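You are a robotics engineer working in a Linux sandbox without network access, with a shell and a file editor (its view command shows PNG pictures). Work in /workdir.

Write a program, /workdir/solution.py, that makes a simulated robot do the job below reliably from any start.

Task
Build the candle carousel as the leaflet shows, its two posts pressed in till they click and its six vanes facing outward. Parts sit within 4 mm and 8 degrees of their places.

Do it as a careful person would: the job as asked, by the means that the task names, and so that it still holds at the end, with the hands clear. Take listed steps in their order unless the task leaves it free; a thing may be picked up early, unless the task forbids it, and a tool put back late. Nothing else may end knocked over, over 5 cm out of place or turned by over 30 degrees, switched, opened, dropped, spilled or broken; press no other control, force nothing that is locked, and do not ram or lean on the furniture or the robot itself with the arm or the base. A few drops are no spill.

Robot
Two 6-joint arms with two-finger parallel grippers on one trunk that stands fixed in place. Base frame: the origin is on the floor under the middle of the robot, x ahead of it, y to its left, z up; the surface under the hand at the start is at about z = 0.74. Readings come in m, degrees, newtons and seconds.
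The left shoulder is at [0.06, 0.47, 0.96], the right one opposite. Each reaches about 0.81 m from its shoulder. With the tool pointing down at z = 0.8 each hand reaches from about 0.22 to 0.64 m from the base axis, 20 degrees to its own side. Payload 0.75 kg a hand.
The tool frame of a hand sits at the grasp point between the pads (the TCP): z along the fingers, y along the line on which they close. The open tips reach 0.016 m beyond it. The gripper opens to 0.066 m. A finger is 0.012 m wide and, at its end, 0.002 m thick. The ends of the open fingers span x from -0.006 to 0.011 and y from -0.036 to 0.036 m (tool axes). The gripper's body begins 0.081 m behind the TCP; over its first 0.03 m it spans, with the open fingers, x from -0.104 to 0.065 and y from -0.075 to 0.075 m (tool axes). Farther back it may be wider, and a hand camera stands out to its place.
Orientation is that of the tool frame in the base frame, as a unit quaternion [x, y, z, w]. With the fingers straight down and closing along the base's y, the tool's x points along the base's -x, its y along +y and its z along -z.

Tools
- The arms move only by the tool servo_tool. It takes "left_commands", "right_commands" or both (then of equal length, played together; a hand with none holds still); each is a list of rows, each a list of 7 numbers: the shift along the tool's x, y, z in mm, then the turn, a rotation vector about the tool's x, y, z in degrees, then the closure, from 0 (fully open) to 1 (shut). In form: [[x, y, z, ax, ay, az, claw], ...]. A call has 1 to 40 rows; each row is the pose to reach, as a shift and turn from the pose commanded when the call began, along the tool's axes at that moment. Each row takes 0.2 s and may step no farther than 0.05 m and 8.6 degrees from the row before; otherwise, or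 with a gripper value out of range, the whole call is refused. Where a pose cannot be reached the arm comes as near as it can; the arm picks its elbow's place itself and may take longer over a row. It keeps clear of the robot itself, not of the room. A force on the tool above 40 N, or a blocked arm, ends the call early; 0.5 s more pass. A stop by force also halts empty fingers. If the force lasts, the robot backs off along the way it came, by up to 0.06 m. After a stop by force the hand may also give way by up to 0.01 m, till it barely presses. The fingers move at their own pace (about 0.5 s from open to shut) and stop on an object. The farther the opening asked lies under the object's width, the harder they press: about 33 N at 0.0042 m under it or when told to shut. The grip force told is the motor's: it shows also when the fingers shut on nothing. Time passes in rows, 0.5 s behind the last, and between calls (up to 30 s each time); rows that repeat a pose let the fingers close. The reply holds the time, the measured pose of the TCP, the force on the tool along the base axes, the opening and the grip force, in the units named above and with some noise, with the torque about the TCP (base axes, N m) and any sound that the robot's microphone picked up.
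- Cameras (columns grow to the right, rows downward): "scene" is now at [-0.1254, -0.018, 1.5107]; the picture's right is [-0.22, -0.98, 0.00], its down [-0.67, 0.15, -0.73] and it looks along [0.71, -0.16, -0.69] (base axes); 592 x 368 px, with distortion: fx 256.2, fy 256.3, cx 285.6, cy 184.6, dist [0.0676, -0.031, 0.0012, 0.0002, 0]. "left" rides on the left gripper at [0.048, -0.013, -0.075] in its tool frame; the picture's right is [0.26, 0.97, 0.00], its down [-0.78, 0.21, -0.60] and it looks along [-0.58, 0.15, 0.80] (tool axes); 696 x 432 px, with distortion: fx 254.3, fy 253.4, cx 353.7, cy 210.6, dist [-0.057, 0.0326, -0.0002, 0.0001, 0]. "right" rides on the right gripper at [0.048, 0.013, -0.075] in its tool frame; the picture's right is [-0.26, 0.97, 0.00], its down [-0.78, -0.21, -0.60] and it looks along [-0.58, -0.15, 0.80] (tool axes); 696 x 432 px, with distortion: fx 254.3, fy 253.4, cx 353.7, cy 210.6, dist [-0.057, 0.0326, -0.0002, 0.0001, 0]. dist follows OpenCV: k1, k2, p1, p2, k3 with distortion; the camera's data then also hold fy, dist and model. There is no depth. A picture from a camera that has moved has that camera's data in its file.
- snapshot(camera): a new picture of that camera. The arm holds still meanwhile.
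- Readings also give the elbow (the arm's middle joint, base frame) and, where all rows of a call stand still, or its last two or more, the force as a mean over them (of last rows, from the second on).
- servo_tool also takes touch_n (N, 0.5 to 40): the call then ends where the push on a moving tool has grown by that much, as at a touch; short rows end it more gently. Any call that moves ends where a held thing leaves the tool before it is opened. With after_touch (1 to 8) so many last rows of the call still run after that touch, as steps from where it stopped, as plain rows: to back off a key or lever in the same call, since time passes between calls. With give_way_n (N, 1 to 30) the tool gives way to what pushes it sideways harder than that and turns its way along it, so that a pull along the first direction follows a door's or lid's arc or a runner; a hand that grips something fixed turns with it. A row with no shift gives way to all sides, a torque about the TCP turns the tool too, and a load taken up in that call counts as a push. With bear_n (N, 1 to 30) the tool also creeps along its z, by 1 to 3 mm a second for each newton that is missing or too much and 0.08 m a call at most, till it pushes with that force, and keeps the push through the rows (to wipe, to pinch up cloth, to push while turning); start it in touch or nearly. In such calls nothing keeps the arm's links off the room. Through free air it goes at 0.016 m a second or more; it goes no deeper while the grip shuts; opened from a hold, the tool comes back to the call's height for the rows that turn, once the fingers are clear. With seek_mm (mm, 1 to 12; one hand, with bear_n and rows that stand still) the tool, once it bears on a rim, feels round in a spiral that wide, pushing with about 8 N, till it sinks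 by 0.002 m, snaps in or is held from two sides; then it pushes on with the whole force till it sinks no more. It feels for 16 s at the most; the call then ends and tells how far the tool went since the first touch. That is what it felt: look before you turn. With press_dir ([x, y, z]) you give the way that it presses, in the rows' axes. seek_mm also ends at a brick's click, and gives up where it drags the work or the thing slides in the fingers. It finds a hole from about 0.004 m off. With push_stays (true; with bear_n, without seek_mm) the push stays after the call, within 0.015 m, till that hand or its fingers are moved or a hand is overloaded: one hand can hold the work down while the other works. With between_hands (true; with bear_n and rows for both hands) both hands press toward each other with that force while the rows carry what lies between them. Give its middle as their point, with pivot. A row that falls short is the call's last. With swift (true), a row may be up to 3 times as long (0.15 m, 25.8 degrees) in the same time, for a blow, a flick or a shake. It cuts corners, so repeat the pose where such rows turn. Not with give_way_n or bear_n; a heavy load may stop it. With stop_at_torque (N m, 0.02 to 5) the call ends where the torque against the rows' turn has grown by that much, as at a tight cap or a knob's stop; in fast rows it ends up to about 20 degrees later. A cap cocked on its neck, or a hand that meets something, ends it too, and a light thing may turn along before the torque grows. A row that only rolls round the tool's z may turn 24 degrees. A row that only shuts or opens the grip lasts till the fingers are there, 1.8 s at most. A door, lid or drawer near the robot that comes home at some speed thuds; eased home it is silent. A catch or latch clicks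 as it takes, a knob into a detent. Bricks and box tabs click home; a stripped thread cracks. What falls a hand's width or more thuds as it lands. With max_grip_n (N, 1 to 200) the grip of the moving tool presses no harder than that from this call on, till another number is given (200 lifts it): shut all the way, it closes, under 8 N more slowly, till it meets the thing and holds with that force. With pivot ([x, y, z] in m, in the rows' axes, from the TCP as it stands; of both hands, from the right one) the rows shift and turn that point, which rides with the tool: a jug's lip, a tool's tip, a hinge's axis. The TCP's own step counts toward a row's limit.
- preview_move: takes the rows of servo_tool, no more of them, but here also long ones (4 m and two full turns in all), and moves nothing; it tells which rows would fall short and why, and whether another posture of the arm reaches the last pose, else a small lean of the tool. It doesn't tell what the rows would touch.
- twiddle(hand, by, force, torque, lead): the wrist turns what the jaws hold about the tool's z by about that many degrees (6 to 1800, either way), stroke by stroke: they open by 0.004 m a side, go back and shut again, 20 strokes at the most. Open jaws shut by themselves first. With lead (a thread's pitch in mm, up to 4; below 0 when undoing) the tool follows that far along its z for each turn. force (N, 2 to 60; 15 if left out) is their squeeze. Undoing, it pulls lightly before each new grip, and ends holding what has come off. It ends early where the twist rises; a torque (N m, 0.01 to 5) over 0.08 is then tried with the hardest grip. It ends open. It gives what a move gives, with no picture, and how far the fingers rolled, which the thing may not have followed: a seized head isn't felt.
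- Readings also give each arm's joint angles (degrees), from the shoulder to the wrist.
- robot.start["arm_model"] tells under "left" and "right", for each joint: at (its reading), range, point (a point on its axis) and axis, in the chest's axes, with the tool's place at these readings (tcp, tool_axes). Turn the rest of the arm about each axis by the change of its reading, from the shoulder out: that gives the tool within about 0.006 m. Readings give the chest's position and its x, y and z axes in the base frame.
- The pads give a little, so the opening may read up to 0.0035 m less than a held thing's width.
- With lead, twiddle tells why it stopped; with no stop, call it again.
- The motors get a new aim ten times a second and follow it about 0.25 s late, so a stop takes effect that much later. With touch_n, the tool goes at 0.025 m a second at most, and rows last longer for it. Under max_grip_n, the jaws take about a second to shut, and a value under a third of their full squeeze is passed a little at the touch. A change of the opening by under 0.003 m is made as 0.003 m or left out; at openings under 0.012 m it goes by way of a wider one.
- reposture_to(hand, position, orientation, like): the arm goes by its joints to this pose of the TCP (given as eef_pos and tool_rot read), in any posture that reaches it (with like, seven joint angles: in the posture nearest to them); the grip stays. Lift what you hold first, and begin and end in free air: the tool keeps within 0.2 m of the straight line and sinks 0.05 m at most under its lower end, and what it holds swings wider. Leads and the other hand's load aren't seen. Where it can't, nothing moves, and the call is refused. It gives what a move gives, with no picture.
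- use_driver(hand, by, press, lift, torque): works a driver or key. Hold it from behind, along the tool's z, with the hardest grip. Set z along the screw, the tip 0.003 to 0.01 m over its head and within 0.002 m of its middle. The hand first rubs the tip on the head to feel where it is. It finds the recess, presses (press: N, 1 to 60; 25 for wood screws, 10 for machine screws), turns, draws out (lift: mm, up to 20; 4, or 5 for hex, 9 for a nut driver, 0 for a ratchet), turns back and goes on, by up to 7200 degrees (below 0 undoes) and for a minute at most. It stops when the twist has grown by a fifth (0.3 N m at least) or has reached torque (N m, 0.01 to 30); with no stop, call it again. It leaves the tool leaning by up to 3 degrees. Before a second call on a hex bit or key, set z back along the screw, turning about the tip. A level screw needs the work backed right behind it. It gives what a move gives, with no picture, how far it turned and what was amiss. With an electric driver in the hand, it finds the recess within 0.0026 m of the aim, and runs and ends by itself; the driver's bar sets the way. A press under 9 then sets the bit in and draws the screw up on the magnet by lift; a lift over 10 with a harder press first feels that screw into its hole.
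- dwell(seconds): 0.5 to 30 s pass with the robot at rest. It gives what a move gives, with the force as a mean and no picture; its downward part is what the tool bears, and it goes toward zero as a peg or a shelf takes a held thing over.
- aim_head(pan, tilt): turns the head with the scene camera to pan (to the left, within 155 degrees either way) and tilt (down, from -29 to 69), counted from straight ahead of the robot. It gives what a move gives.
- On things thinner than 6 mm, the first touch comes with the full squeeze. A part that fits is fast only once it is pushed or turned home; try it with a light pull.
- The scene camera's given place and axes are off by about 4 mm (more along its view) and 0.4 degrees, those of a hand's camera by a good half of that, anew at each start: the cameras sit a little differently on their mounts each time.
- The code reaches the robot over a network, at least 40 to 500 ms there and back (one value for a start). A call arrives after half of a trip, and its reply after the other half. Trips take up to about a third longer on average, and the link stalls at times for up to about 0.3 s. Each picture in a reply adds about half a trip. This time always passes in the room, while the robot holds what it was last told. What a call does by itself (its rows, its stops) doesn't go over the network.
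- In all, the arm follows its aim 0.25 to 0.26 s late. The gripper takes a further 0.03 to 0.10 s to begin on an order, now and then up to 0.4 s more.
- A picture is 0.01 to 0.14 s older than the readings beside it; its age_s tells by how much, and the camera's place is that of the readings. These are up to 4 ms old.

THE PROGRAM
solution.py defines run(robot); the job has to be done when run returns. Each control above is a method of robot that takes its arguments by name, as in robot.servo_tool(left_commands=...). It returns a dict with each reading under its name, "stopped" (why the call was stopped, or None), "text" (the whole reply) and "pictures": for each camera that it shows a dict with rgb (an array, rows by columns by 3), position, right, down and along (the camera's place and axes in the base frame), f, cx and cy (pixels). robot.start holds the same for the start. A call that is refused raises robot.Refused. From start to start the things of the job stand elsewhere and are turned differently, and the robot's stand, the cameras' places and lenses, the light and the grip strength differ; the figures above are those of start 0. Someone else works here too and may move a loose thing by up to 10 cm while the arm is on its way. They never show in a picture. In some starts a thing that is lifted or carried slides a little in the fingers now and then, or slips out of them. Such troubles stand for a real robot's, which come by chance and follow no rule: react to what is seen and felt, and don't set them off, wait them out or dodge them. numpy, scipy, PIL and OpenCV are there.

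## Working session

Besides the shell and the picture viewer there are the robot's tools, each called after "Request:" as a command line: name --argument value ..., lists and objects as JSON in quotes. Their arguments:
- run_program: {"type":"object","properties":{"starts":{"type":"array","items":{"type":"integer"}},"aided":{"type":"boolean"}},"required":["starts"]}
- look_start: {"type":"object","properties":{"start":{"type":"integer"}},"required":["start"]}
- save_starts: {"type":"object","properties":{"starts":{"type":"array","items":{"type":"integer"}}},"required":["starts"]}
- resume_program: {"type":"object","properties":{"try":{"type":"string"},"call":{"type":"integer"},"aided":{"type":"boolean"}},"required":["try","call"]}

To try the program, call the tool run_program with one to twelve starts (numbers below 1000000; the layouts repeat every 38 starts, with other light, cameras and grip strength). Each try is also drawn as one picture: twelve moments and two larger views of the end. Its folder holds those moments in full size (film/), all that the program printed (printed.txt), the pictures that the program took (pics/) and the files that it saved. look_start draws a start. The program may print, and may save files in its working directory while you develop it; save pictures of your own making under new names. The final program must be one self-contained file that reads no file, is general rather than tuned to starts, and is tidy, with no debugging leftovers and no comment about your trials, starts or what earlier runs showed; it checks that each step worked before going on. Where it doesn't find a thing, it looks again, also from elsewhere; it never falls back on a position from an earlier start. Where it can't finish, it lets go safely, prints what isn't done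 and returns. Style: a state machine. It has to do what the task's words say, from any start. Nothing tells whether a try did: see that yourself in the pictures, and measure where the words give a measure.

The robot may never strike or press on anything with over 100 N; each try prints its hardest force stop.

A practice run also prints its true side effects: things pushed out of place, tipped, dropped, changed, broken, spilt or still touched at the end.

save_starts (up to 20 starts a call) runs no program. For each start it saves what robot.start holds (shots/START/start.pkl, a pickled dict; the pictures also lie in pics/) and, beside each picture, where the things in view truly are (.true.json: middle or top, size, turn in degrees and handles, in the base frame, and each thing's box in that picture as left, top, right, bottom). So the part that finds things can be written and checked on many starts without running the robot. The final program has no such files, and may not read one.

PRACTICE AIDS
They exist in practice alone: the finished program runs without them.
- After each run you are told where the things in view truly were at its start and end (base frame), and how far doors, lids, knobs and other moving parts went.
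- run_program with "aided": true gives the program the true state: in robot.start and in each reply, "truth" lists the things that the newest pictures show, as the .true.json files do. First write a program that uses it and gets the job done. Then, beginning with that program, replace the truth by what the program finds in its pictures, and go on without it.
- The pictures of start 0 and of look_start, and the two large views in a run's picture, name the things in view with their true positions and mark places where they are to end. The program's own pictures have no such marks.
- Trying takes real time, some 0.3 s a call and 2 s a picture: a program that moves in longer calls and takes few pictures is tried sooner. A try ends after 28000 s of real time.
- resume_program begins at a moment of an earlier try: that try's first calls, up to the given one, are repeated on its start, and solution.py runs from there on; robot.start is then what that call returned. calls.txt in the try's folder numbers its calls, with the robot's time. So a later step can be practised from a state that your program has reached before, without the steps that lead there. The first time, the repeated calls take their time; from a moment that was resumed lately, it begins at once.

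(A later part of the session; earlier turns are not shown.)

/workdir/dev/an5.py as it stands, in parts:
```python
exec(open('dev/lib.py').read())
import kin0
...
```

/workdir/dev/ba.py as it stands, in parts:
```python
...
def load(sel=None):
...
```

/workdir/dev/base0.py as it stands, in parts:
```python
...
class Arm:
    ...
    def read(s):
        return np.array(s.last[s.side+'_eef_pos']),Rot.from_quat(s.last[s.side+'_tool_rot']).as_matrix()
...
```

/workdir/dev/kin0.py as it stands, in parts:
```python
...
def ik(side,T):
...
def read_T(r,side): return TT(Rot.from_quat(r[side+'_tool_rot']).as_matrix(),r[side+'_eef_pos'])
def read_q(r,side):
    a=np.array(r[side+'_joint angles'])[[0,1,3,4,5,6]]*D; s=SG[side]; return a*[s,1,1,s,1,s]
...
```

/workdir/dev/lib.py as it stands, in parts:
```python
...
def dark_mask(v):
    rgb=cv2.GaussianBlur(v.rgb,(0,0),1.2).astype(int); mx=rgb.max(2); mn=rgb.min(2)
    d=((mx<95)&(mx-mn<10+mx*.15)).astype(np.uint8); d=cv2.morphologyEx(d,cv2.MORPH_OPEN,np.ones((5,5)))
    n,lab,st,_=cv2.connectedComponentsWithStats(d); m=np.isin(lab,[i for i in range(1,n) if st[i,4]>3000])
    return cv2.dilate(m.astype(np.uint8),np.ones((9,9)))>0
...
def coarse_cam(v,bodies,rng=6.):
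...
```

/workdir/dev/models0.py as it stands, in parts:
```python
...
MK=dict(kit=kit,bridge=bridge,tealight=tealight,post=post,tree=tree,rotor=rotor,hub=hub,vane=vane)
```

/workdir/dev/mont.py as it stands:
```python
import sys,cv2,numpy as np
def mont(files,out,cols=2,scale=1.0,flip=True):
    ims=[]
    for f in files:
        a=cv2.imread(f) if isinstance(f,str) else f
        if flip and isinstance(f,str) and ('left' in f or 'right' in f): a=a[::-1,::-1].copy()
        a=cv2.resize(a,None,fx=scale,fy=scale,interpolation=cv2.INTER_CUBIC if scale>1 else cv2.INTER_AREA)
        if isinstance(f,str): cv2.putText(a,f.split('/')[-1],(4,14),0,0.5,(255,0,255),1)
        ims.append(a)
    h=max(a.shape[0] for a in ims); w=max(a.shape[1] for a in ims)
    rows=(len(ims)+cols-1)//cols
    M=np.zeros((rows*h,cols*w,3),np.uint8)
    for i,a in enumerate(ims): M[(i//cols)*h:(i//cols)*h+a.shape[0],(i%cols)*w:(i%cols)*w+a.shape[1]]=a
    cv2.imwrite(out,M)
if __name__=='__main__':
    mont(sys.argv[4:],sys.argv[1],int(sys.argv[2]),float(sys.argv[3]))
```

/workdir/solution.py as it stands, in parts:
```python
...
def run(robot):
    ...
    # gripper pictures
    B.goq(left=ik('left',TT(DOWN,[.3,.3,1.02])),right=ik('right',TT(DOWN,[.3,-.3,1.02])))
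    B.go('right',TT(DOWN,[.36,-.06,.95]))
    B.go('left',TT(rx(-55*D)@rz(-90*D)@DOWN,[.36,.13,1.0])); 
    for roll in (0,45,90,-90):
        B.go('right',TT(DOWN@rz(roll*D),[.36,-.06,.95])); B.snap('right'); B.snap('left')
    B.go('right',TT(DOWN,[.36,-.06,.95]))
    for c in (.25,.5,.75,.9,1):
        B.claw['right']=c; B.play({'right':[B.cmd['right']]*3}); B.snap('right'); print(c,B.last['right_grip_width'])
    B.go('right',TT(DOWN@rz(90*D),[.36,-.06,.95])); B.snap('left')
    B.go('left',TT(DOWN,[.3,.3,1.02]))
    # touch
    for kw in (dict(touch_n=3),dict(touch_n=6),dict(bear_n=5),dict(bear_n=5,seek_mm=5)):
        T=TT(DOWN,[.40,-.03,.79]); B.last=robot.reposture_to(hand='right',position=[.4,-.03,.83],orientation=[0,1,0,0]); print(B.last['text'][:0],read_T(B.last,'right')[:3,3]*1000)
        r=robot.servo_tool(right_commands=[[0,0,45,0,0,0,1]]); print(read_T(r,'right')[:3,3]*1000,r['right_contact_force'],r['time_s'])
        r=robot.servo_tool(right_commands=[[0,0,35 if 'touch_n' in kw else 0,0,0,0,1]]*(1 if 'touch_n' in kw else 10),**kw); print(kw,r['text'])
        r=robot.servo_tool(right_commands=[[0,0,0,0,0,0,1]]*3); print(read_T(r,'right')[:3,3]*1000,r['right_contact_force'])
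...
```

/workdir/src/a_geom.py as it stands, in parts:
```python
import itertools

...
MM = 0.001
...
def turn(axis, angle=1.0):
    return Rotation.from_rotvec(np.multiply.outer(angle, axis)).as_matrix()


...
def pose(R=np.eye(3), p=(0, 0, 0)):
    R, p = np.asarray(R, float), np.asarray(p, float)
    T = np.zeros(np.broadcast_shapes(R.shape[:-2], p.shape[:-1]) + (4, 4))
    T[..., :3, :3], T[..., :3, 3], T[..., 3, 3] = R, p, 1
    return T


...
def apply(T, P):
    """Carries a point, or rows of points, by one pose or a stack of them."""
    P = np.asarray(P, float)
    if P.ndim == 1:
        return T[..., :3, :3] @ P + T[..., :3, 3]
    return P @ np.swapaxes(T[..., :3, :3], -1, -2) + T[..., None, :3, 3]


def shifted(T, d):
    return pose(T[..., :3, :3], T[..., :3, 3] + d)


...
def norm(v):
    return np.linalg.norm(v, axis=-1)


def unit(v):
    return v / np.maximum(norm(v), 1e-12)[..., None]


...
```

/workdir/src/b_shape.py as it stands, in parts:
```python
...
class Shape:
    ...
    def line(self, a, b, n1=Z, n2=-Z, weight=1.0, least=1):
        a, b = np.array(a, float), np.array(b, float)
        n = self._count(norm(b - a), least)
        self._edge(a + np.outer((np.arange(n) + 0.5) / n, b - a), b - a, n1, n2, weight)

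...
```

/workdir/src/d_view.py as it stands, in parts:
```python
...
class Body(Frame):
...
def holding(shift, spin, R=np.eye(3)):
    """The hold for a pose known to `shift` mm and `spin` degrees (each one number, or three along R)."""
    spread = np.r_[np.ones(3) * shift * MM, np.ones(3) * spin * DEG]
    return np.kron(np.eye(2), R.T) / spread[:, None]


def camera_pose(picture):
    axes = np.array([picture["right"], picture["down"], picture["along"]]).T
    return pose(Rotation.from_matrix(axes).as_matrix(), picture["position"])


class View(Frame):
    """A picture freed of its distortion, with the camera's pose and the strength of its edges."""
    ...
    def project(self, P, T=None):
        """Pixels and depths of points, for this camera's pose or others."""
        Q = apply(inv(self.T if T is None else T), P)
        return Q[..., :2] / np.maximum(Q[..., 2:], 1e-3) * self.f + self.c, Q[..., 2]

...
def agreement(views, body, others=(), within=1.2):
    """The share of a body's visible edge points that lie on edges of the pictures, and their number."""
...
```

View /workdir/pics/m.png

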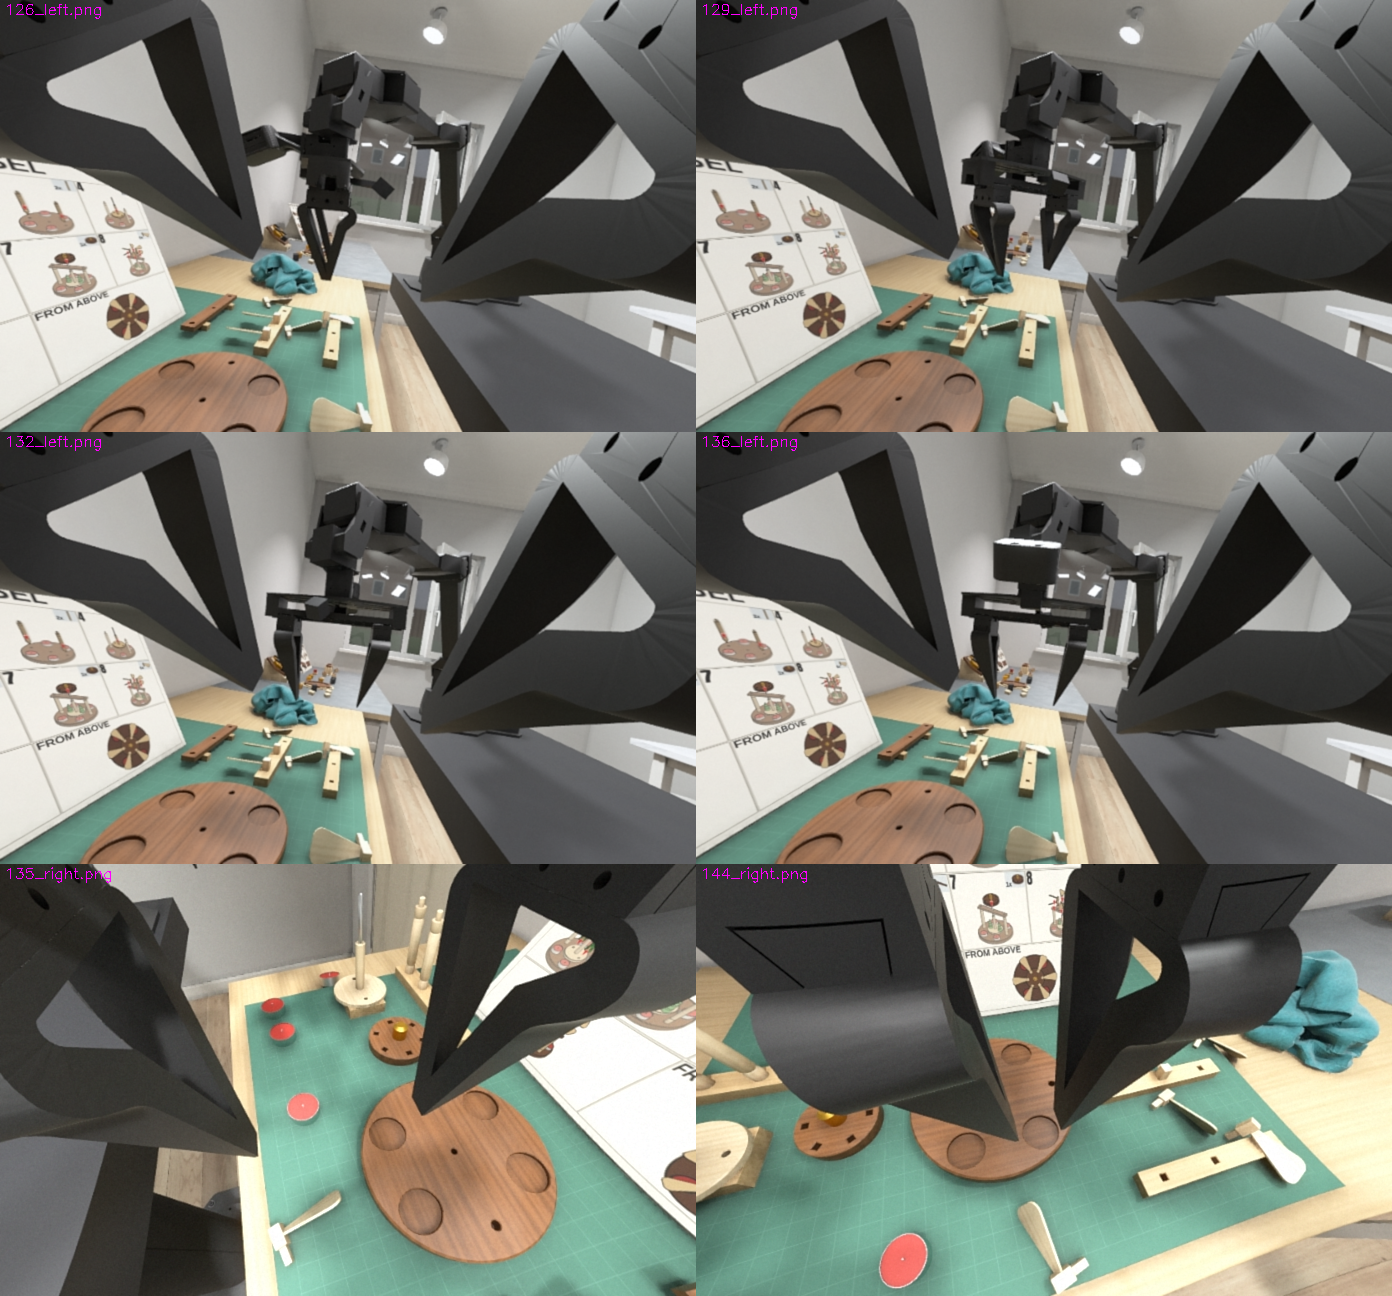

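```bash
cd /workdir; cat > dev/gr1.py <<'E'
exec(open('dev/lib.py').read())
import kin0
log=[l for l in pickle.load(open('runs/009_start4/log.pkl','rb')) if 'pic' in l]
S={k:f(G) for k,f in MK.items()}
K=pose(p=(.48,-.058,.749)); kitb=Body(S['kit'],K)
V=[]
for l in log:
    v=View(l['pic'],hold=holding(6,4)); v.free&=~dark_mask(v); coarse_cam(v,[kitb]); fit([v],[kitb],reaches=(12,10,8,6,4,3,2,2)); V.append(v)
    print(l['cam'],agreement([v],kitb),gap(v.T,v.prior)/([MM]*3+[DEG]*3),l['r']['right_grip_width'])
pickle.dump([v.T for v in V],open('dev/gr_T.pkl','wb'))
def rect(v,T,ax,fix,r0,r1,s=5):
    a=np.arange(r0[0],r0[1],1/s); b=np.arange(r1[0],r1[1],1/s); A,B=np.meshgrid(a,b)
    P=np.zeros(A.shape+(3,)); P[...,ax]=A; P[...,1-ax]=fix; P[...,2]=B
    uv=v.project(apply(T,P.reshape(-1,3)*MM))[0].reshape(A.shape+(2,)).astype(np.float32)
    im=cv2.remap(v.rgb[...,::-1],uv,None,cv2.INTER_CUBIC); im=(255*(im/255.)**.6).astype(np.uint8)
    for x in range(-120,121,10):
        u=int((x-r0[0])*s); cv2.line(im,(u,0),(u,im.shape[0]),(0,0,255) if x==0 else (255,200,0),1) if x%20==0 else None; cv2.putText(im,str(x),(u+1,12),0,.35,(0,0,255)) if x%20==0 else None
    for z in range(-200,41,20):
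        u=int((z-r1[0])*s); cv2.line(im,(0,u),(im.shape[1],u),(0,0,255) if z==0 else (255,200,0),1); cv2.putText(im,str(z),(0,u-1),0,.35,(0,0,255))
    return im
ims=[]
for i,ax,fix in ((0,0,None),(4,1,0)):
    l=log[i]; M=inv(kin0.read_T(l['r'],'right'))@camera_pose(l['pic']); T=V[i].T@inv(M)
    eye=apply(inv(T),V[i+1].T[:3,3])*1000; print(eye)
    if fix is None: fix=np.sign(eye[1])*38
    ims.append(rect(V[i+1],T,ax,fix,(-110,90),(-180,30),4))
mont(ims,'pics/m.png',2)
E
OMP_NUM_THREADS=1 python dev/gr1.py
```

```text
right (np.float64(0.8859830114500338), np.float64(570.8)) [ 3.73 -6.06  2.6  -0.85  2.77 -1.5 ] 0.0659
left (np.float64(0.836725636838272), np.float64(598.0)) [ 1.18 -4.18 -5.66  2.85 -2.97 -7.36] 0.0659
right (np.float64(0.8776314271160696), np.float64(548.2)) [ 4.98 -5.35  0.9  -0.84  2.85 -1.51] 0.0659
left (np.float64(0.8415868642732176), np.float64(599.0)) [ 1.16 -4.15 -5.66  2.83 -3.   -7.36] 0.0659
right (np.float64(0.8602133244542054), np.float64(393.0)) [ 6.48 -5.18 -1.14 -0.81  2.97 -1.46] 0.0659
left (np.float64(0.8390371010103495), np.float64(602.0)) [ 1.32 -4.25 -5.67  2.83 -2.98 -7.39] 0.0659
right (np.float64(0.8205604419911167), np.float64(467.2)) [ 4.48 -8.68  1.9  -0.67  2.68 -1.55] 0.0659
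left (np.float64(0.8338934903335286), np.float64(603.4000000000001)) [ 1.27 -4.13 -5.65  2.79 -2.96 -7.39] 0.0659
right (np.float64(0.8729385746323963), np.float64(537.8)) [ 3.88 -5.7   2.9  -0.89  2.81 -1.54] 0.05
right (np.float64(0.885269473290969), np.float64(469.6)) [ 3.77 -5.84  2.86 -0.88  2.77 -1.54] 0.0329
right (np.float64(0.8497961922967789), np.float64(537.8)) [ 3.63 -5.78  2.82 -0.88  2.75 -1.53] 0.017
right (np.float64(0.8455643906337856), np.float64(550.8)) [ 3.72 -5.59  2.86 -0.89  2.76 -1.52] 0.0059
right (np.float64(0.8463409274795146), np.float64(592.8000000000001)) [ 3.78 -5.77  2.87 -0.88  2.77 -1.53] 0.0
left (np.float64(0.8356091740801831), np.float64(608.8000000000001)) [ 1.13 -4.19 -5.84  2.79 -2.94 -7.37] 0.0
[ 23.05 282.3  -58.53]
[279.75 -22.09 -59.01]
```

View /workdir/pics/m.png

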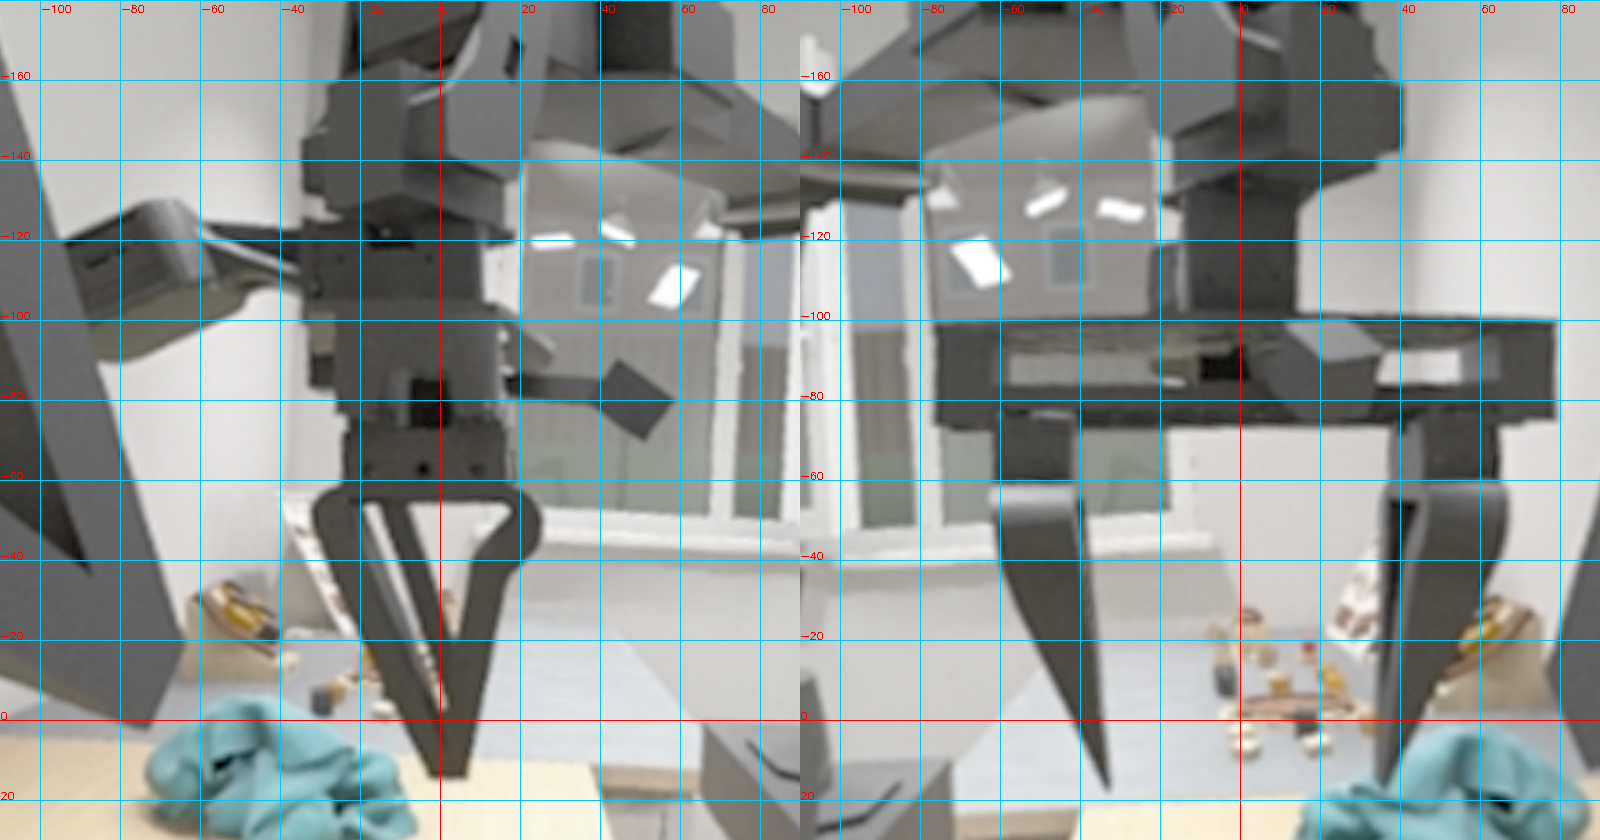

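```bash
cd /workdir; OMP_NUM_THREADS=1 python dev/an5.py; python - <<'E'
import pickle,numpy as np,sys
sys.path.insert(0,'dev'); import kin0
from scipy.spatial.transform import Rotation as R
np.set_printoptions(precision=4,suppress=True,linewidth=200)
for s in (0,3,9,17,31,36):
    d=pickle.load(open(f'shots/{s}/start.pkl','rb'))
    if s==0: print(d.keys()); print(d['arm_model']['left']); print({k:v for k,v in d['pictures']['left'].items() if k!='rgb'})
    for a in ('left','right'):
        p=d['pictures'][a]; C=np.eye(4); C[:3,:3]=np.array([p['right'],p['down'],p['along']]).T; C[:3,3]=p['position']
        M=np.linalg.inv(kin0.read_T(d,a))@C
        print(s,a,M[:3,3],R.from_matrix(M[:3,:3]).as_rotvec(degrees=True),d['chest position'],(kin0.ik(a,kin0.read_T(d,a))-kin0.read_q(d,a))*57.3,p['f'])
    print(d['pictures']['scene']['position'],d['head pan, tilt'])
E
head -c 1500 runs/009_start4/printed.txt; grep -n "bear_n" runs/009_start4/printed.txt | head; sed -n '/seek_mm/,+22p' runs/009_start4/printed.txt | head -60
```

```text
2 l  | J1 [0.02 0.15] r0.14 | J2 [-0.74 1.12 -0.17 0.06] r0.27 | J3 [0.46 0.55 0.65 0.64] r0.39 | J4 [-0.13 0.41] r0.40 | J5 [-0.88 0.46] r0.27 | J6 [0.09 0.34] r0.49
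   kp/deg [ 1.07  0.95  3.04  2.44  1.3  -0.  ] 2.7104526062955046 3.810632672581721
2 r  | J1 [0.07 0.17] r0.14 | J2 [-0.62 1.27 -0.34 -0.05] r0.30 | J3 [ 0.57 0.42 1.2 -0.71] r0.52 | J4 [0.01 0.57] r0.69 | J5 [-1.13 0.32] r0.39 | J6 [-0.16 0.39] r0.72
   kp/deg [0.42 0.98 2.68 2.59 2.23 0.  ] 2.8909030265823192 3.87118607508524
4 l  | J1 [-0.06 0.1 ] r0.11 | J2 [-0.8  1.25 -0.17 0.07] r0.19 | J3 [ 0.32 0.54 -0.04 -0.06] r0.39 | J4 [-0.03 0.3 ] r0.66 | J5 [-0.77 0.37] r0.28 | J6 [-0.13 0.4 ] r0.61
   kp/deg [1.1  1.36 4.15 3.4  1.53 0.  ] 3.060083950680952 4.86476222827196
4 r  | J1 [-0.  0.13] r0.14 | J2 [-0.72 1.18 -0.34 -0.02] r0.32 | J3 [0.6 0.32 0.11 0.39] r0.52 | J4 [0.38 0.58] r0.69 | J5 [-0.87 0.32] r0.30 | J6 [-0.32 0.4 ] r0.71
   kp/deg [0.89 0.88 2.84 3.81 2.02 0.  ] 2.6367763001238766 3.6629956011002363
6 l  | J1 [-0.03 0.16] r0.16 | J2 [-0.9  1.22 -0.22 0.07] r0.33 | J3 [ 0.7  0.37 -1.32 0.69] r0.81 | J4 [0.22 0.47] r0.78 | J5 [-1.09 0.22] r0.50 | J6 [-0.14 0.34] r0.81
   kp/deg [1.15 1.33 3.94 5.08 3.4  0.  ] 4.123951167210281 5.617540827081203
6 r  | J1 [0.08 0.13] r0.15 | J2 [-0.45 1.2 -0.34 -0.01] r0.32 | J3 [0.52 0.32 0.25 0.24] r0.58 | J4 [-0.27 0.64] r0.80 | J5 [-0.9  0.35] r0.45 | J6 [0.28 0.48] r0.88
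   kp/deg [ 1.07  0.88  2.8   2.66  1.62 -0.  ] 2.5895441538121116 3.532163120258641
dict_keys(['stopped', 'text', 'time_s', 'left_eef_pos', 'left_tool_rot', 'left_contact_force', 'left_wrist_torque', 'left_grip_width', 'left_grasp_force', 'left_joint angles', 'left_elbow', 'right_eef_pos', 'right_tool_rot', 'right_contact_force', 'right_wrist_torque', 'right_grip_width', 'right_grasp_force', 'right_joint angles', 'right_elbow', 'chest position', 'chest axes', 'head pan, tilt', 'pictures', 'arm_model'])
{'at': [42.49, 15.19, 0.0, 80.64, -0.05, 84.85, 42.39], 'range': [[-175.0, 175.0], [-104.0, 70.0], [0.0, 0.0], [2.0, 178.0], [-175.0, 175.0], [-105.0, 126.0], [-175.0, 175.0]], 'point': [[0.06, 0.47, -0.0481], [0.06, 0.47, 0.0], [0.06, 0.47, 0.0], [0.1603, 0.3781, 0.2739], [0.3071, 0.2437, 0.2536], [0.3804, 0.1765, 0.2434], [0.3796, 0.1774, 0.1387]], 'axis': [[0.0, 0.0, -1.0], [0.6755, 0.7374, 0.0], [0.0, 0.0, 0.0], [0.6755, 0.7374, 0.0], [-0.7336, 0.672, 0.1016], [0.6755, 0.7373, 0.0009], [0.0082, -0.0087, 0.9999]], 'slides': [False, False, False, False, False, False, False], 'tcp': [0.3789, 0.1782, 0.0437], 'tool_axes': [[-1.0, 0.001, 0.0074], [0.0011, 1.0, 0.0087], [-0.0074, 0.0087, -0.9999]]}
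{'position': array([0.3317, 0.1649, 1.0791]), 'right': array([-0.2544,  0.9671,  0.0094]), 'down': array([0.7805, 0.1996, 0.5924]), 'along': array([ 0.5711,  0.158 , -0.8056]), 'f': 254.3, 'cx': 353.7, 'cy': 210.6, 'fy': 253.4, 'dist': array([-0.057 ,  0.0326, -0.0002,  0.0001,  0.    ]), 'model': 'radial', 'age_s': 0.045}
0 left [ 0.0477 -0.0127 -0.0754] [-31.0896 -23.9118  72.4306] [-0.0001, 0.0001, 0.9598] [-0.009  -0.1266  0.2356  0.0066 -0.146  -0.0049] 254.3
0 right [ 0.0479  0.0127 -0.0752] [-25.682  -33.522  100.8406] [-0.0001, 0.0001, 0.9598] [-0.0279 -0.06    0.1085 -0.0029 -0.0147 -0.0423] 254.3
[-0.1254 -0.018   1.5107] [-12.4, 43.3]
3 left [ 0.0482 -0.0128 -0.0756] [-31.2891 -24.0791  72.4688] [0.0001, 0.0001, 0.9599] [ 0.0199 -0.0221  0.1216 -0.0253  0.0051  0.0146] 254.3
3 right [ 0.0477  0.0124 -0.0749] [-25.7117 -33.4626 100.8288] [0.0001, 0.0001, 0.9599] [ 0.0247 -0.1183  0.0793  0.0088  0.0233  0.1093] 254.3
[-0.1365 -0.0104  1.4928] [-8.4, 56.4]
9 left [ 0.0479 -0.0123 -0.0752] [-31.1075 -24.0101  72.4808] [0.0001, 0.0001, 0.96] [-0.0522 -0.1557  0.1153  0.0507 -0.0889 -0.0678] 254.3
9 right [ 0.0476  0.0126 -0.0749] [-25.662  -33.3726 100.8618] [0.0001, 0.0001, 0.96] [ 0.0435 -0.0535  0.0795 -0.051   0.0202  0.0291] 254.3
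[-0.1426 -0.0228  1.4895] [-19.5, 59.1]
17 left [ 0.0475 -0.0126 -0.0754] [-31.0438 -23.9941  72.4583] [-0.0, -0.0001, 0.96] [-0.0655 -0.0706  0.1797  0.0348 -0.0373 -0.0618] 254.3
17 right [ 0.0478  0.0125 -0.0751] [-25.6913 -33.455  100.84  ] [-0.0, -0.0001, 0.96] [ 0.0294 -0.0589  0.0523 -0.0324  0.0513  0.0189] 254.3
[-0.1356  0.005   1.4926] [4.0, 56.3]
31 left [ 0.0477 -0.0127 -0.0752] [-31.1631 -24.0154  72.5437] [0.0001, 0.0, 0.9601] [-0.0347 -0.1214  0.0851  0.0331 -0.0916 -0.132 ] 254.3
31 right [ 0.0477  0.0124 -0.0752] [-25.6814 -33.4714 100.8237] [0.0001, 0.0, 0.9601] [-0.0066 -0.1013  0.1363  0.0288 -0.1018  0.0933] 254.3
[-0.134   0.0012  1.4948] [0.9, 54.8]
36 left [ 0.0481 -0.0129 -0.0753] [-31.1639 -24.0326  72.3984] [-0.0, 0.0, 0.96] [ 0.0024 -0.0664  0.1559 -0.037  -0.133  -0.1   ] 254.3
36 right [ 0.0477  0.0127 -0.0751] [-25.6831 -33.4423 100.7396] [-0.0, 0.0, 0.96] [ 0.0504 -0.1256  0.1054  0.0007 -0.046   0.0357] 254.3
[-0.1293 -0.0104  1.5021] [-7.6, 49.3]
(0, 0, 0) 1 mean [-0.1 -0.  -0.4  0.  -0.2  0. ] sd [0.1 0.2 0.3 0.1 0.4 0. ]
(0, 0, 0) 6 mean [-0.1 -0.  -0.3 -0.  -0.1  0.2] sd [0.1 0.1 0.1 0.1 0.1 0.1]
(0, 0, -0.5) 1 mean [ 0.1  0.1 -0.5 -0.1 -0.1 -0.4] sd [0.1 0.3 0.3 0.1 0.2 0.4]
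(0, 0, -2) 1 mean [ 0.1 -0.1 -1.7 -0.1 -0.1 -1.8] sd [0.3 0.3 0.7 0.3 0.2 0.6]
(0, 0, -2) 8 mean [-0.2  0.2 -2.3 -0.  -0.1 -1.6] sd [0.5 0.5 1.2 0.2 0.2 0.3]
(0, 0, -6) 1 mean [ 0.1 -0.1 -5.5 -0.   0.  -5. ] sd [0.4 0.2 0.9 0.5 0.6 0.7]
(0, 0, -6) 8 mean [-0.1  0.1 -4.4 -0.2 -0.1 -4.6] sd [0.5 0.4 0.8 0.4 0.4 0.7]
(0, 0.5, 0) 1 mean [ 0.   0.8 -0.2  0.1  0.5 -0. ] sd [0.3 0.4 0.3 0.2 0.2 0.2]
(0, 2, 0) 1 mean [-0.1  2.1  0.   0.1  1.9 -0.1] sd [0.3 0.5 0.4 0.5 0.5 0.2]
(0, 2, 0) 8 mean [0.  2.1 0.1 0.  2.1 0.1] sd [0.5 0.4 0.5 0.4 0.2 0.4]
0.25 0.05
0.5 0.0329
0.75 0.017
0.9 0.0059
1 0.0
 [395.9 -33.7 822.4]
[397.9 -32.1 782.7] [1.3, 1.9, 0.9] 180.2
{'touch_n': 3} time_s: 181.4
left_eef_pos: [0.2994, 0.3003, 1.0154]
left_tool_rot: [0.0, 1.0, 0.006, -0.01]
left_contact_force: [-2.1, 1.7, -1.4]
left_wrist_torque: [-0.01, -0.1, -0.02]
left_grip_width: 0.0659
left_grasp_force: 0.1
left_joint angles: [35.2, -10.7, 0.0, 110.5, 0.2, 81.7, 35.1]
left_elbow: [0.0619, 0.4679, 1.266]
right_eef_pos: [0.3982, -0.032, 0.7821]
right_tool_rot: [0.002, 1.0, -0.004, -0.002]
right_contact_force: [-2.5, -3.2, 0.2]
right_wrist_torque: [0.19, -0.1, 0.02]
right_grip_width: 0.0
right_grasp_force: 25.8
right_joint angles: [52.4, 53.3, 0.0, 58.2, -0.1, 69.1, 52.6]
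righ70:{'bear_n': 5} time_s: 194.3
97:{'bear_n': 5, 'seek_mm': 5} time_s: 213.6
{'bear_n': 5, 'seek_mm': 5} time_s: 213.6
left_eef_pos: [0.2998, 0.2999, 1.0157]
left_tool_rot: [0.0, 1.0, 0.005, -0.011]
left_contact_force: [-1.3, 0.2, 0.1]
left_mean force: [-0.5, 0.3, -0.01]
left_wrist_torque: [-0.01, -0.02, 0.01]
left_grip_width: 0.0659
left_grasp_force: 0.0
left_joint angles: [35.2, -10.6, 0.0, 110.3, 0.2, 81.8, 35.1]
left_elbow: [0.0629, 0.4682, 1.2659]
right_eef_pos: [0.4059, -0.0401, 0.7817]
right_tool_rot: [-0.002, 1.0, 0.001, -0.003]
right_contact_force: [8.4, 11.2, 7.1]
right_mean force: [-0.13, 1.09, 7.81]
right_wrist_torque: [-0.06, 0.15, -0.02]
right_grip_width: 0.0
right_grasp_force: 25.5
right_joint angles: [51.0, 52.6, 0.0, 59.5, 0.4, 68.0, 50.6]
right_elbow: [0.2329, -0.2559, 1.095]
right joints allow a turn about the tool's z of: [120.0, -220.0]
the right tool went since the first touch: [0.0069, -0.0091, 0.0]
chest position: [-0.0001, 0.0001, 0.9601]
chest axes: [[1.0, 0.0, 0.0001], [0.0, 1.0, -0.0001], [-0.0001, 0.0001, 1.0]]
```

```bash
cd /workdir; cat > src/b_shape.py <<'E'
# ----------------------------------------------------------------------------- shapes

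COMPASS = unit(np.array([d for d in itertools.product((-1.0, 0.0, 1.0), repeat=3) if any(d)]))


class Shape:
    """A rigid thing made of convex solids, with the edges that a camera sees. Built in mm."""

    def __init__(self, step):
        self.step = step
        self.solids, self.hulls = [], []
        self.edges = np.zeros((0, 13))  # point, tangent, the two faces' normals, weight
        self.limbs = np.zeros((0, 7))   # axis x and y, radius, height, normal (r, z), side

    def solid(self, corners):
        corners = np.asarray(corners, float) * MM
        hull = ConvexHull(corners)
        planes = hull.equations[np.unique(hull.equations.round(5), axis=0, return_index=True)[1]]
        bevels = np.c_[COMPASS, -(corners @ COMPASS.T).max(0)][(COMPASS @ planes[:, :3].T).max(1) < 0.95]
        self.solids.append((planes, np.vstack([planes, bevels]), corners.min(0), corners.max(0)))
        self.hulls.append((hull, self.step * MM))

    def _edge(self, P, tangent, n1, n2, weight=1.0):
        rows = [np.broadcast_to(v, P.shape) for v in (P * MM, unit(tangent), n1, n2)]
        self.edges = np.vstack([self.edges, np.c_[(*rows, np.full(len(P), weight))]])

    def _count(self, length, least=1):
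        return max(least, int(length / self.step + 0.43))

    def line(self, a, b, n1=Z, n2=-Z, weight=1.0, least=1):
        a, b = np.array(a, float), np.array(b, float)
        n = self._count(norm(b - a), least)
        self._edge(a + np.outer((np.arange(n) + 0.5) / n, b - a), b - a, n1, n2, weight)

    def ring(self, r, z, at=(0, 0), n1=(0, 1), n2=(0, 1), weight=1.0):
        n = self._count(2 * np.pi * r, 12)
        out = turn(Z, (np.arange(n) + 0.5) * 2 * np.pi / n)[:, :, 0]
        self._edge(out * r + [*at, z], np.cross(Z, out), out * n1[0] + Z * n1[1], out * n2[0] + Z * n2[1], weight)

    def square(self, side, z, at, spin=0.0, weight=1.0):
        P = np.array([[1, 1, 0], [-1, 1, 0], [-1, -1, 0], [1, -1, 0]]) * side / 2 @ turn(Z, spin).T + [*at, z]
        for a, b in zip(P, np.roll(P, -1, 0)):
            self.line(a, b, Z, Z, weight, least=2)

    def prism(self, outline, z0, z1, R=np.eye(3), p=(0, 0, 0), hidden=(), weight=1.0):
        """A convex, anticlockwise outline drawn out from z0 to z1, then turned and shifted."""
        lo, hi = (np.c_[outline, np.full(len(outline), z)] @ R.T + p for z in (z0, z1))
        up, ahead = R[:, 2], np.roll(lo, -1, 0) - lo
        sides = unit(np.cross(ahead, up))
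        self.solid(np.vstack([lo, hi]))
        for i, side in enumerate(sides):
            for face, normal in ((lo, -up), (hi, up)):
                if i not in hidden and not (face is hi and "top" in hidden):
                    self.line(face[i], face[i] + ahead[i], side, normal, weight)
            if side @ sides[i - 1] < 0.5 and i not in hidden and (i - 1) % len(lo) not in hidden:
                self.line(lo[i], hi[i], side, sides[i - 1], weight)

    def box(self, x0, x1, y0, y1, z0, z1, **more):
        self.prism([(x0, y0), (x1, y0), (x1, y1), (x0, y1)], z0, z1, **more)

    def lathe(self, profile, at=(0, 0), weight=1.0):
        """A turned body from its (radius, height) profile, listed from the bottom up."""
        profile = np.array(profile, float)
        steps = np.diff(profile, axis=0)
        normals = unit(np.c_[steps[:, 1], -steps[:, 0]])
        for i, (a, b) in enumerate(zip(profile, profile[1:])):
            if b[1] > a[1] + 0.01:
                sides = 12 if a[0] < 12 else 24
                out = turn(Z, np.arange(sides) * 2 * np.pi / sides)[:, :, 0]
                self.solid(np.vstack([out * r + [*at, z] for r, z in (a, b)]))
                n = self._count(norm(b - a))
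                for k, side in itertools.product(range(n), (-1, 1)):
                    point = np.r_[at, a + (b - a) * (k + 0.5) / n] * MM
                    self.limbs = np.vstack([self.limbs, np.r_[point, normals[i], side]])
            if i and normals[i - 1] @ normals[i] < 0.9 and steps[i - 1] @ normals[i] > 0:
                self.ring(a[0], a[1], at, normals[i - 1], normals[i], weight)

    def done(self):
        self.corners = np.vstack([hull.points for hull, _ in self.hulls])
        self.low, self.high = self.corners.min(0), self.corners.max(0)
        self.middle = (self.low + self.high) / 2
        self.radius = norm(self.corners - self.middle).max()
        return self

    @functools.cached_property
    def skin(self):
        """Points spread over the surface, about one step apart."""
        spread = [self.corners]
        for hull, step in self.hulls:
            dense = []
            for a, b, c in hull.points[hull.simplices]:
                n = int(2 * max(norm(b - a), norm(c - a), norm(c - b)) / step) + 1
                u, v = (np.array(np.triu_indices(n + 1)) / n)[..., None]
                dense.append(a + u * (b - a) + (1 - v) * (c - a))
            dense = np.vstack(dense)
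            dense = dense[np.argsort(-norm(dense - dense.mean(0)))]
            spread.append(dense[np.unique(np.floor(dense / step), axis=0, return_index=True)[1]])
        spread = np.vstack(spread)
        return spread[self.distance(spread, 0.01) > -1.5 * MM]

    def distance(self, P, far):
        """How far points lie outside (below nil: inside), up to `far`."""
        least = np.full(len(P), far)
        close = np.flatnonzero(np.all((P > self.low - far) & (P < self.high + far), 1))
        P = P[close]
        for _, planes, low, high in self.solids if len(P) else ():
            near = np.all((P > low - far) & (P < high + far), 1)
            least[close[near]] = np.minimum(least[close[near]], (P[near] @ planes[:, :3].T + planes[:, 3]).max(1))
        return least

    def outline(self, eye):
        """Edge points that face an eye: places, tangents, weights and outward normals (nil on creases)."""
        P, tangent, n1, n2 = (self.edges[:, i:i + 3] for i in (0, 3, 6, 9))
        sight = unit(eye - P)
        f1, f2 = np.sum(n1 * sight, 1), np.sum(n2 * sight, 1)
        rim = np.minimum(f1, f2) < 0
        crease = np.where(np.sum(n1 * n2, 1) > 0.99, 1.0, 0.4) * (np.minimum(f1, f2) > 0.15)
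        weight = self.edges[:, 12] * np.where(rim, np.maximum(f1, f2) > 0, crease)
        out = (n1 + n2) * rim[:, None]
        if len(self.limbs):
            ax, ay, r, z, nr, nz, side = self.limbs.T
            cos = (r - nz * (eye[2] - z) / nr) / np.maximum(np.hypot(eye[0] - ax, eye[1] - ay), 1e-6)
            phi = np.arctan2(eye[1] - ay, eye[0] - ax) + side * np.arccos(np.clip(cos, -1, 1))
            c, s = np.cos(phi), np.sin(phi)
            P = np.vstack([P, np.c_[ax + r * c, ay + r * s, z]])
            tangent = np.vstack([tangent, np.c_[-nz * c, -nz * s, nr]])
            out = np.vstack([out, np.c_[nr * c, nr * s, nz]])
            weight = np.r_[weight, np.abs(cos) < 0.95]
        return P, tangent, weight, out

    def hides(self, P, eye, grow=-0.3 * MM):
        """Which points this shape hides from the eye (both in its own frame)."""
        hidden = np.zeros(len(P), bool)
        ray = P - eye
        length2 = np.maximum(np.sum(ray * ray, 1), 1e-12)

        def passing(middle, radius):
            t = np.clip(ray @ (middle - eye) / length2, 0, 1)
            return np.flatnonzero(~hidden & (norm(eye - middle + ray * t[:, None]) < radius + max(grow, 0)))

        for planes, _, low, high in self.solids if len(passing(self.middle, self.radius)) else ():
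            near = passing((low + high) / 2, norm(high - low) / 2)
            if len(near):
                at_point = P[near] @ planes[:, :3].T + planes[:, 3] - grow
                at_eye = planes[:, :3] @ eye + planes[:, 3] - grow
                t = at_point / np.where(at_point == at_eye, 1e-12, at_point - at_eye)
                enter = np.where(at_point > 0, np.where(at_eye > 0, 2, t), 0).max(1)
                leave = np.where((at_point <= 0) & (at_eye > 0), t, 1).min(1)
                hidden[near] = enter < leave
        return hidden


E
sed -i 's/^import itertools/import functools\nimport itertools/' src/a_geom.py
cat > dev/gr2.py <<'E'
exec(open('dev/lib.py').read())
import kin0
log=[l for l in pickle.load(open('runs/009_start4/log.pkl','rb')) if 'pic' in l]
def finger():
    def at(z,x0,x1,y0,y1): return [(x,y,z) for x in (x0,x1) for y in (y0,y1)]
    s=Shape(2)
    s.solid(at(16,-3.5,7.5,0.3,2)+at(0,-11,10.5,1.5,9.5)); 
    s.solid(at(0,-11,10.5,1.5,9.5)+at(-35,-26,17,4,26))
    s.solid(at(-35,-26,17,4,26)+at(-42,-29,26,4.5,29)+at(-52,-33,27,5,31)+at(-58,-28,21,5.5,31))
    s.solid(at(-58,-25,19,5.5,30)+at(-80,-25,19,6,30))
    return s.done()
F=finger(); print(len(F.skin))
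ims=[]
for i in (0,9,10,12,1,13):
    l=log[i]; v=View(l['pic']); T=kin0.read_T(l['r'],l['cam']); w=l['r'][l['cam']+'_grip_width']
    im=(255*(v.rgb[...,::-1]/255.)**.6).astype(np.uint8)
    for sg in (1,-1):
        for hull,_ in F.hulls:
            P=(hull.points+Y*w/2)*[1,sg,1]; uv,d=v.project(apply(T,P))
            if d.min()>.003: cv2.polylines(im,[cv2.convexHull(uv.astype(np.int32))],True,(0,0,255))
    ims.append(im[::-1,::-1].copy())
mont(ims,'pics/m.png',2)
E
OMP_NUM_THREADS=1 python dev/gr2.py
```

```text
4580
```

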